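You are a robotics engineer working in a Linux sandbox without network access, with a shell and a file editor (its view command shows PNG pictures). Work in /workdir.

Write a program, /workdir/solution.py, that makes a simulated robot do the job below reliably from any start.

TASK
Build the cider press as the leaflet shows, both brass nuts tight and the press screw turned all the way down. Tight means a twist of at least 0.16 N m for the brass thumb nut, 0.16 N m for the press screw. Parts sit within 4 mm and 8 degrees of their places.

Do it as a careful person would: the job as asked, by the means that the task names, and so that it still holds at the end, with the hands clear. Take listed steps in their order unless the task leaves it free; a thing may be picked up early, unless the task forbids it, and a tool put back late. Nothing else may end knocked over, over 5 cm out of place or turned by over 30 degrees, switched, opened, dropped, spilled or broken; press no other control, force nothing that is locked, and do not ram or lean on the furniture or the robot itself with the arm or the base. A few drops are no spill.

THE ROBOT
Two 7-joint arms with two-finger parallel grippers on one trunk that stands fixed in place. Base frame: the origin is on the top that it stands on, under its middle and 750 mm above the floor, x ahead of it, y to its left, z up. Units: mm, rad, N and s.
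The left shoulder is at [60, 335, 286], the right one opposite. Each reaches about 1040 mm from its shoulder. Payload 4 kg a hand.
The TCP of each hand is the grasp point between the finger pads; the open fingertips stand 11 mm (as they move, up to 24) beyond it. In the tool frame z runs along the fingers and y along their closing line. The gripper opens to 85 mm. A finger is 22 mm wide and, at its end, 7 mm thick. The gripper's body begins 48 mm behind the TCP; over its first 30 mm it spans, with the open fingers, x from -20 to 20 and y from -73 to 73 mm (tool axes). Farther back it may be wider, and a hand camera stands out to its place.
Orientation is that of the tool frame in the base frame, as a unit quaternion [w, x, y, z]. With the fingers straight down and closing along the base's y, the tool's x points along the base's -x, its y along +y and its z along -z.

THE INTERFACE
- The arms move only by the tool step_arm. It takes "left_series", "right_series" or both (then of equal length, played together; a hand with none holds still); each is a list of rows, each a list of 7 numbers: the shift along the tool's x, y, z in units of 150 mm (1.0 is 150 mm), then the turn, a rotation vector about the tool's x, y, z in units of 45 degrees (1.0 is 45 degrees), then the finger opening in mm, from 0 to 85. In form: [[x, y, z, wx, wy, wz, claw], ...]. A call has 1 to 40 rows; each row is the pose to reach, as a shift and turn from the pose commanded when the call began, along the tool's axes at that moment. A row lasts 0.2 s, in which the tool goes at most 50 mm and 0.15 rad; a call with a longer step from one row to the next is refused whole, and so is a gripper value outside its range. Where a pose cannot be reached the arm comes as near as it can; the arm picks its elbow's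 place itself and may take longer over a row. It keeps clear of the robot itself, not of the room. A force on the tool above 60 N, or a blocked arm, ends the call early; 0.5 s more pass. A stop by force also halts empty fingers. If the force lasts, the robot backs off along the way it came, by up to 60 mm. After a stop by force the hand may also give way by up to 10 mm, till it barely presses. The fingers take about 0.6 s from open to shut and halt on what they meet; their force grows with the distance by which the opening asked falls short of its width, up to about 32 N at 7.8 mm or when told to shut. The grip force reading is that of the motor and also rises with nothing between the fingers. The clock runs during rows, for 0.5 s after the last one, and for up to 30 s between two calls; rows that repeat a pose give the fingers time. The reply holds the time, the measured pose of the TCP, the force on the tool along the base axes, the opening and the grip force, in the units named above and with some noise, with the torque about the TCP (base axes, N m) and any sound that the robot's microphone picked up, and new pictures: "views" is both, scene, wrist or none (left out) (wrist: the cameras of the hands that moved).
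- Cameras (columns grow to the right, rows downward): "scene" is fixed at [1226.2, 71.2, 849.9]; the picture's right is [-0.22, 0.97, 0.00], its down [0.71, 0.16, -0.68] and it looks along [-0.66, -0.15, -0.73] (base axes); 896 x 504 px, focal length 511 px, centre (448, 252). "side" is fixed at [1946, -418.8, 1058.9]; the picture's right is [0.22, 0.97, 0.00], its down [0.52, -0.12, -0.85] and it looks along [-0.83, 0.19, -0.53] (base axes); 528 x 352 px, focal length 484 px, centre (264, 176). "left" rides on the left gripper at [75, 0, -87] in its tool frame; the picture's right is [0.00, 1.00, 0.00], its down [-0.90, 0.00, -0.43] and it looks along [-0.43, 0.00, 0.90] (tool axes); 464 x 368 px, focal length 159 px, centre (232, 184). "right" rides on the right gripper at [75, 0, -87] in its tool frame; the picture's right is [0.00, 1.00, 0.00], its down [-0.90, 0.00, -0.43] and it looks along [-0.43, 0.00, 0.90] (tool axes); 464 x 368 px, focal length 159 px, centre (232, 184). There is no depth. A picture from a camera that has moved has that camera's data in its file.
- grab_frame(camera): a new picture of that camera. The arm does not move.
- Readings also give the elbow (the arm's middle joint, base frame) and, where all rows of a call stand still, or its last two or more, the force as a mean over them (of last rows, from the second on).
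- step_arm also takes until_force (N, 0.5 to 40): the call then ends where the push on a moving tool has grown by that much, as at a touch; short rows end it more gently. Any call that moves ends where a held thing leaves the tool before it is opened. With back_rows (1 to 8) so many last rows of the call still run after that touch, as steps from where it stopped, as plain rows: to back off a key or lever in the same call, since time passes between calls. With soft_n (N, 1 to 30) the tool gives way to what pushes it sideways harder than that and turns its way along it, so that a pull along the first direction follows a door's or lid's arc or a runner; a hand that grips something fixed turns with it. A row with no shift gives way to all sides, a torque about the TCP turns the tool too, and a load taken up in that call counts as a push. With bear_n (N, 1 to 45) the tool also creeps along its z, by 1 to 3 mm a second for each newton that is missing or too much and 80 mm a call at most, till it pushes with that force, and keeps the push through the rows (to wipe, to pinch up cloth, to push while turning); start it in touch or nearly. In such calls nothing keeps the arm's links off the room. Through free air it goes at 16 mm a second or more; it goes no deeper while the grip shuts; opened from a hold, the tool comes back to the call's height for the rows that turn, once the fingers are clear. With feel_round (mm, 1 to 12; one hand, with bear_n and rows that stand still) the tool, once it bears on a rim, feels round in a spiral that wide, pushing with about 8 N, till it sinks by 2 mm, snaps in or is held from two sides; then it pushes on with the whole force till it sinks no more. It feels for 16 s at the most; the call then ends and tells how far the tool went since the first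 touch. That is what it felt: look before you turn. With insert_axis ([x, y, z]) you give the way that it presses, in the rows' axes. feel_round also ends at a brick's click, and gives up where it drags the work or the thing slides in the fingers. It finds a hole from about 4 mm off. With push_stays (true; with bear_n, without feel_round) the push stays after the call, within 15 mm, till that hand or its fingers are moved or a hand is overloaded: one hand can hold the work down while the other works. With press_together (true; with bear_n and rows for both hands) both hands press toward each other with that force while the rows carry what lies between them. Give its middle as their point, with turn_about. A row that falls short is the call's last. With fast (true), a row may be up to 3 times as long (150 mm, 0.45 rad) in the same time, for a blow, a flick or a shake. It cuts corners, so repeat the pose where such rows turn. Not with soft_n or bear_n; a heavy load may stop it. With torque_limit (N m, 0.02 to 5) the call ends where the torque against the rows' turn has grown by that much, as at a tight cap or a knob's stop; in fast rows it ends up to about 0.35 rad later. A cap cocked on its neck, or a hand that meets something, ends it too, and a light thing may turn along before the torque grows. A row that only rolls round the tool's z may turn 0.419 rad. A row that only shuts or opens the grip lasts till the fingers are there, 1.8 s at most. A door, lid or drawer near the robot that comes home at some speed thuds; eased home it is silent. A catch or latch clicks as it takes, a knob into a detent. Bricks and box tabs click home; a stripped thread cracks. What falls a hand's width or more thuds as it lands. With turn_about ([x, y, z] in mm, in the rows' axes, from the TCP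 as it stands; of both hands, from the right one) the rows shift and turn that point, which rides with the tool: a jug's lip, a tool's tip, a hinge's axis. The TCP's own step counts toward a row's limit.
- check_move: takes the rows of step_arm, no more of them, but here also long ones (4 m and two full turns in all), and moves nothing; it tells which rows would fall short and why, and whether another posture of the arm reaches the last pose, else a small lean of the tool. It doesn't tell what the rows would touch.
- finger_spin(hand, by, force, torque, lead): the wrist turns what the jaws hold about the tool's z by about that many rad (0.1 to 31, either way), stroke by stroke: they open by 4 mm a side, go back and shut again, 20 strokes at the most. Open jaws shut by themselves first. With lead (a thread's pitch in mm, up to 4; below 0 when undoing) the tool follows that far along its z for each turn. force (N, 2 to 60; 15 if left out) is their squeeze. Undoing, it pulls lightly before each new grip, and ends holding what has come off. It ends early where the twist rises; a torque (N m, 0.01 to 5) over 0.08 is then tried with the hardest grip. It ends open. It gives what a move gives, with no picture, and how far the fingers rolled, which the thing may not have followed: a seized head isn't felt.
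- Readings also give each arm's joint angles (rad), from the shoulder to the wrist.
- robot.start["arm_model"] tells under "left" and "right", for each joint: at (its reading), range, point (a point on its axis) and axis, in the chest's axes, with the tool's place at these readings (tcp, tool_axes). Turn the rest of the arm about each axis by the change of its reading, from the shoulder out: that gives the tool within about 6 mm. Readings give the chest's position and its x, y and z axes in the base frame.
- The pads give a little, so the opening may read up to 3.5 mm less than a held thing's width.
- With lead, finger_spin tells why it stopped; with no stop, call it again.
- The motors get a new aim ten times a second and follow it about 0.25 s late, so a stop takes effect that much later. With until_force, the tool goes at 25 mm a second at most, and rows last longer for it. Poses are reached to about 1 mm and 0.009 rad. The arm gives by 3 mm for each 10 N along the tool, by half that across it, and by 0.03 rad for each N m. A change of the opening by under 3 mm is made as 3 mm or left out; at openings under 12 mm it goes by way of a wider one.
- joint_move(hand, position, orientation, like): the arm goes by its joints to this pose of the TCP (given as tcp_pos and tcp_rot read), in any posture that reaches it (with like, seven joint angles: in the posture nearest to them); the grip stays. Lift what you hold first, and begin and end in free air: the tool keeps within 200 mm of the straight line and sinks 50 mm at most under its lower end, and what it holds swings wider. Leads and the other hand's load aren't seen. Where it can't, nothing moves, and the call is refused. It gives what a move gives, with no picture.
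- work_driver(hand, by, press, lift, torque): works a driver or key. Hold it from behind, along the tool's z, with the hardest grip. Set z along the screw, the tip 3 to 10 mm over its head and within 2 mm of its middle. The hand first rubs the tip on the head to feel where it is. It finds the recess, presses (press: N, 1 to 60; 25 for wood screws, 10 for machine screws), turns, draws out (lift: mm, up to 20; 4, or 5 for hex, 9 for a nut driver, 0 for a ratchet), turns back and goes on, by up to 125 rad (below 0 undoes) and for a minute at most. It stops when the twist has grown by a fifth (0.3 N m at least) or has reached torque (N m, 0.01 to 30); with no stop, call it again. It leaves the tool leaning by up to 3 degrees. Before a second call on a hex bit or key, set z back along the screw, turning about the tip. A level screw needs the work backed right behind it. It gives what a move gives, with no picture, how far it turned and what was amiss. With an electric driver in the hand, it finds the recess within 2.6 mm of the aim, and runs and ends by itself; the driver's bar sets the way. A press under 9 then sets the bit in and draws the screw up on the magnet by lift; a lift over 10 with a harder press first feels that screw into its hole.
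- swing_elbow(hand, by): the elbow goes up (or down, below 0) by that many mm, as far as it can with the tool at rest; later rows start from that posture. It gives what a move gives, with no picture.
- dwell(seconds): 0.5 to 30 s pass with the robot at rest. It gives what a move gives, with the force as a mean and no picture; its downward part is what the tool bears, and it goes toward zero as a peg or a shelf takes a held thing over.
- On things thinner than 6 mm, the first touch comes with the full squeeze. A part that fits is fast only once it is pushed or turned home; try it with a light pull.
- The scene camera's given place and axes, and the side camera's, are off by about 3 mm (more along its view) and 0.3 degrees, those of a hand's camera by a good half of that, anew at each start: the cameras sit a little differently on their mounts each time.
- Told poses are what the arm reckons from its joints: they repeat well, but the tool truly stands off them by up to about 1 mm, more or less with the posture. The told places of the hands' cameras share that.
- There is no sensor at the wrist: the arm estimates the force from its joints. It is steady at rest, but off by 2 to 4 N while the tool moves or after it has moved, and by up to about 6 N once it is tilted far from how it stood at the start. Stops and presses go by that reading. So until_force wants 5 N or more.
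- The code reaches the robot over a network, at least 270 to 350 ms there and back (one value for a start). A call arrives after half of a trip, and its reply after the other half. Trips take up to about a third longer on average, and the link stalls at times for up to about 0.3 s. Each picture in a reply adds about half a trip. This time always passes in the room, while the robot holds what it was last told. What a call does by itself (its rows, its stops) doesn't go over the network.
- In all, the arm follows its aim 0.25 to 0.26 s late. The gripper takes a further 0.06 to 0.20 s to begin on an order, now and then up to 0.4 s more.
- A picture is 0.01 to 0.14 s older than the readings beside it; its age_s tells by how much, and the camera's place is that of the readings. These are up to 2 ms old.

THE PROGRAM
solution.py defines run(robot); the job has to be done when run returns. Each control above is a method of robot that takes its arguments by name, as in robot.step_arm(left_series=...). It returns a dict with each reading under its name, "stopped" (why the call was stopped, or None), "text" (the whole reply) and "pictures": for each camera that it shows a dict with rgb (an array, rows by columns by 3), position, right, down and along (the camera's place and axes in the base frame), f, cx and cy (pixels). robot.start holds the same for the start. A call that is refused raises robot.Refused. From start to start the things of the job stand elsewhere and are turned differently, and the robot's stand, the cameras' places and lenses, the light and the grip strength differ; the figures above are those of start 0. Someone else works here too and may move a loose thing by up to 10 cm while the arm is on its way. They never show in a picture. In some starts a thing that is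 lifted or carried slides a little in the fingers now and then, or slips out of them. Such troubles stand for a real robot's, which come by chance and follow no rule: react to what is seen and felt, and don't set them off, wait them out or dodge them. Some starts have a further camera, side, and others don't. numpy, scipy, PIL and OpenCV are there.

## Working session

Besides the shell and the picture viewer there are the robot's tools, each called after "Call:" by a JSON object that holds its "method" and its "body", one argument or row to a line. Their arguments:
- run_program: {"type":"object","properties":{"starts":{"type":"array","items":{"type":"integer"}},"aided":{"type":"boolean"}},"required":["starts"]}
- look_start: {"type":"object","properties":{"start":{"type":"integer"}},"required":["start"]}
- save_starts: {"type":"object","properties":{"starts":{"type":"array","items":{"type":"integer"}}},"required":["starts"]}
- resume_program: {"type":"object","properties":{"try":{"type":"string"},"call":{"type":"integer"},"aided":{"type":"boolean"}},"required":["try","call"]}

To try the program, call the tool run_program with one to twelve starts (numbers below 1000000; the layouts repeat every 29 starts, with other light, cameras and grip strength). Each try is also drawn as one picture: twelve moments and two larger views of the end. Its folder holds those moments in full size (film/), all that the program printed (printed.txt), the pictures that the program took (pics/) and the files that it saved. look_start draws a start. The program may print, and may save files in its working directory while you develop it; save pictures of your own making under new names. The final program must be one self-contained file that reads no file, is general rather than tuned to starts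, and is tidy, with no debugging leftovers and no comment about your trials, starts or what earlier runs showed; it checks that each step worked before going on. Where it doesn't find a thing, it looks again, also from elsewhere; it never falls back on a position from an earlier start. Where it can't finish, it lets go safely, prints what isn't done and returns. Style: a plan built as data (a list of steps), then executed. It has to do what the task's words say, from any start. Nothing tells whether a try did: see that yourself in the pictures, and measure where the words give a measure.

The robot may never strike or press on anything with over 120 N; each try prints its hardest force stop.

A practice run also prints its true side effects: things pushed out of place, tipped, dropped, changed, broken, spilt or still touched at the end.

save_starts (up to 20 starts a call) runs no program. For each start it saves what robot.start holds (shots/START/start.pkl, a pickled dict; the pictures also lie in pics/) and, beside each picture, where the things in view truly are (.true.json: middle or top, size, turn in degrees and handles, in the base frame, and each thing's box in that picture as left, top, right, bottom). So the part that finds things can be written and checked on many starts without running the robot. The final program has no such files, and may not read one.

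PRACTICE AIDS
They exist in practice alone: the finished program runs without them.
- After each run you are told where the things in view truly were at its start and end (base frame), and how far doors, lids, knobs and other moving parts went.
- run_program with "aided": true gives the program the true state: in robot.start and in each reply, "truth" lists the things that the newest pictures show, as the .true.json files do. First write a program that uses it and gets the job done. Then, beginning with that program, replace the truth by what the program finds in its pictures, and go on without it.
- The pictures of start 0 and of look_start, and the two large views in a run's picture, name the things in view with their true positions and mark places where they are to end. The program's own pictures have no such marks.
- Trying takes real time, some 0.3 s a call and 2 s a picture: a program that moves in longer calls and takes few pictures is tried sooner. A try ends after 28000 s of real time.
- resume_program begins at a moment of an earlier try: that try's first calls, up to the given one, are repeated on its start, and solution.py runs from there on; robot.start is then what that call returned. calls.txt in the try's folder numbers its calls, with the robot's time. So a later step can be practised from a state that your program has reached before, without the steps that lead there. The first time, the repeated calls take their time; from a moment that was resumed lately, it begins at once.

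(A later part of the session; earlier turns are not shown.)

View /workdir/tmp/a.png

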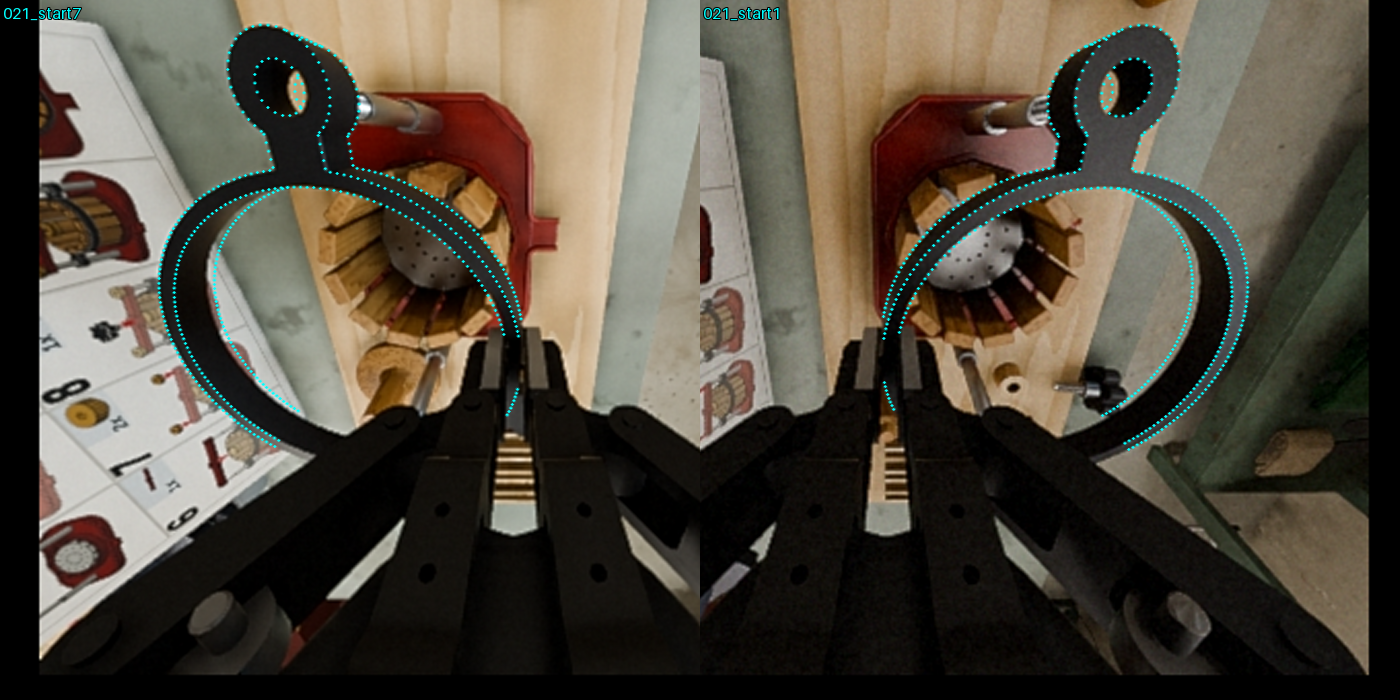

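```bash
cd /workdir && sed -n '/== put the screw/,$p' runs/021_start0/log.txt | cut -c1-260 | head -40; echo; grep -n -B6 -A3 "slipped" runs/021_start4/log.txt | cut -c1-220 | head -60
```

```text
== put the screw into the beam  #340 1763s
  locate examine 2 screw(-182.2,-22.3,34.8 t89 a82 y169.8) 0.51 col 0.39 1.6s
  plan left w54 tip [ 3.51 -2.02 50.17] lean 49/40 ease 1.00/1.00 -> screw(0.0,0.0,199.0 t0 a0 y45.0) 2.2s
  take_hold screw sup 0.49 d [ 1.03 -0.06 -1.17] [-0.89  0.01 -0.78] 1
  width 54.7
   #352 step_arm t=1350.5 the left upper arm leant on something, up to 83 N | hardest press of base, trunk or arm so far: 83 N | stopped in row 9 (left hand): the arm was blocked (upper arm on something outside); the commanded pose is now the measured one
!! put the screw into the beam: the left arm was stopped: stopped in row 9 (left hand): the arm was blocked (upper arm on something outside); the commanded pose is now the measured one
   #353 step_arm t=1353.0 the left upper arm leant on something, up to 25 N | hardest press of base, trunk or arm so far: 83 N
   #354 step_arm t=1354.0 hardest press of base, trunk or arm so far: 83 N
!! put the screw into the beam: it found no way there; nothing moved
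   #355 step_arm t=1356.9 hardest press of base, trunk or arm so far: 83 N
   #356 step_arm t=1357.9 hardest press of base, trunk or arm so far: 83 N
!! put the screw into the beam: it found no way there; nothing moved
   #357 step_arm t=1360.1 left hand out of reach, approached as far as the arm can: row 4 (row 4: joint 6, 7 at its end (1 is at the shoulder); short by 8.0 mm and 0.0 rad) | hardest press of base, trunk or arm so far: 83 N
    off [-9.26  5.81 20.45] [-1.02  0.15  0.65] [ 1.44  1.2   2.4   1.04  1.97 -2.06 -3.06]
   #358 step_arm t=1361.1 hardest press of base, trunk or arm so far: 83 N
!! put the screw into the beam: it found no way there; nothing moved
   #359 step_arm t=1363.0 left hand out of reach, approached as far as the arm can: row 3 (row 3: joint 6, 7 at its end (1 is at the shoulder); short by 9.0 mm and 0.017 rad) | hardest press of base, trunk or arm so far: 83 N
    off [-13.05   7.84  26.85] [-3.63  1.31  7.29] [ 1.44  1.17  2.4   1.    1.98 -2.07 -3.06]
   #360 step_arm t=1364.0 hardest press of base, trunk or arm so far: 83 N
   #361 step_arm t=1365.3 hardest press of base, trunk or arm so far: 83 N
!! Not done: put the screw into the beam; turn the screw down
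END #361 1824s
cpu 100s mem 288 MB

27-  feel touch [ 51.81 -14.19  26.9 ] left 4.9 F [-0.9, 1.2, 1.8]
28-  see_seated stave sup 0.67 d [ 0.24 -0.52 -0.  ] [ 0.01 -0.09  0.18] 1
29-== set stave 3  #64 254s
30-  plan left w10 tip [-0.   -2.08 66.18] lean 10/10 ease 1.00/1.00 -> stave(-51.2,13.7,71.0 t0 a0 y-15.0) 0.1s
31-  width 9.9
32-   #69 step_arm t=209.0 heard: thud | stopped in row 9 (left hand): the held thing left the tool; the commanded pose is now the measured one
33:!! set stave 3: the stave slipped out of the fingers
34-  locate search 9 stave(49.3,14.2,53.0 t0 a0 y0.0) 0.00 col 0.00 0.9s
35-  locate search 9 stave(219.1,-40.1,53.0 t0 a0 y0.0) 0.00 col 0.00 1.2s
36-  locate search 9 stave(-169.5,65.1,53.0 t0 a0 y0.0) 0.00 col 0.00 0.7s
--
103-  feel touch [-14.22 -52.26  26.9 ] left 4.9 F [-0.7, 1.1, 2.0]
104-  see_seated stave sup 0.72 d [ 0.43 -0.36 -0.  ] [0.11 0.03 0.51] 1
105-== set stave 11  #198 641s
106-  plan left w10 tip [-0.  0. 66.] lean 0/0 ease 1.00/1.00 -> stave(13.7,-51.2,71.0 t0 a0 y105.0) 0.0s
107-  width 9.9
108-   #203 step_arm t=575.6 heard: thud | stopped in row 13 (left hand): the held thing left the tool; the commanded pose is now the measured one
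109:!! set stave 11: the stave slipped out of the fingers
110-  locate search 9 stave(39.2,35.3,53.0 t0 a0 y0.0) 0.00 col 0.00 0.9s
111-  locate search 9 stave(17.8,52.5,53.0 t0 a0 y0.0) 0.00 col 0.00 0.7s
112-  locate search 9 stave(52.9,14.0,53.0 t0 a0 y0.0) 0.00 col 0.00 0.8s
```

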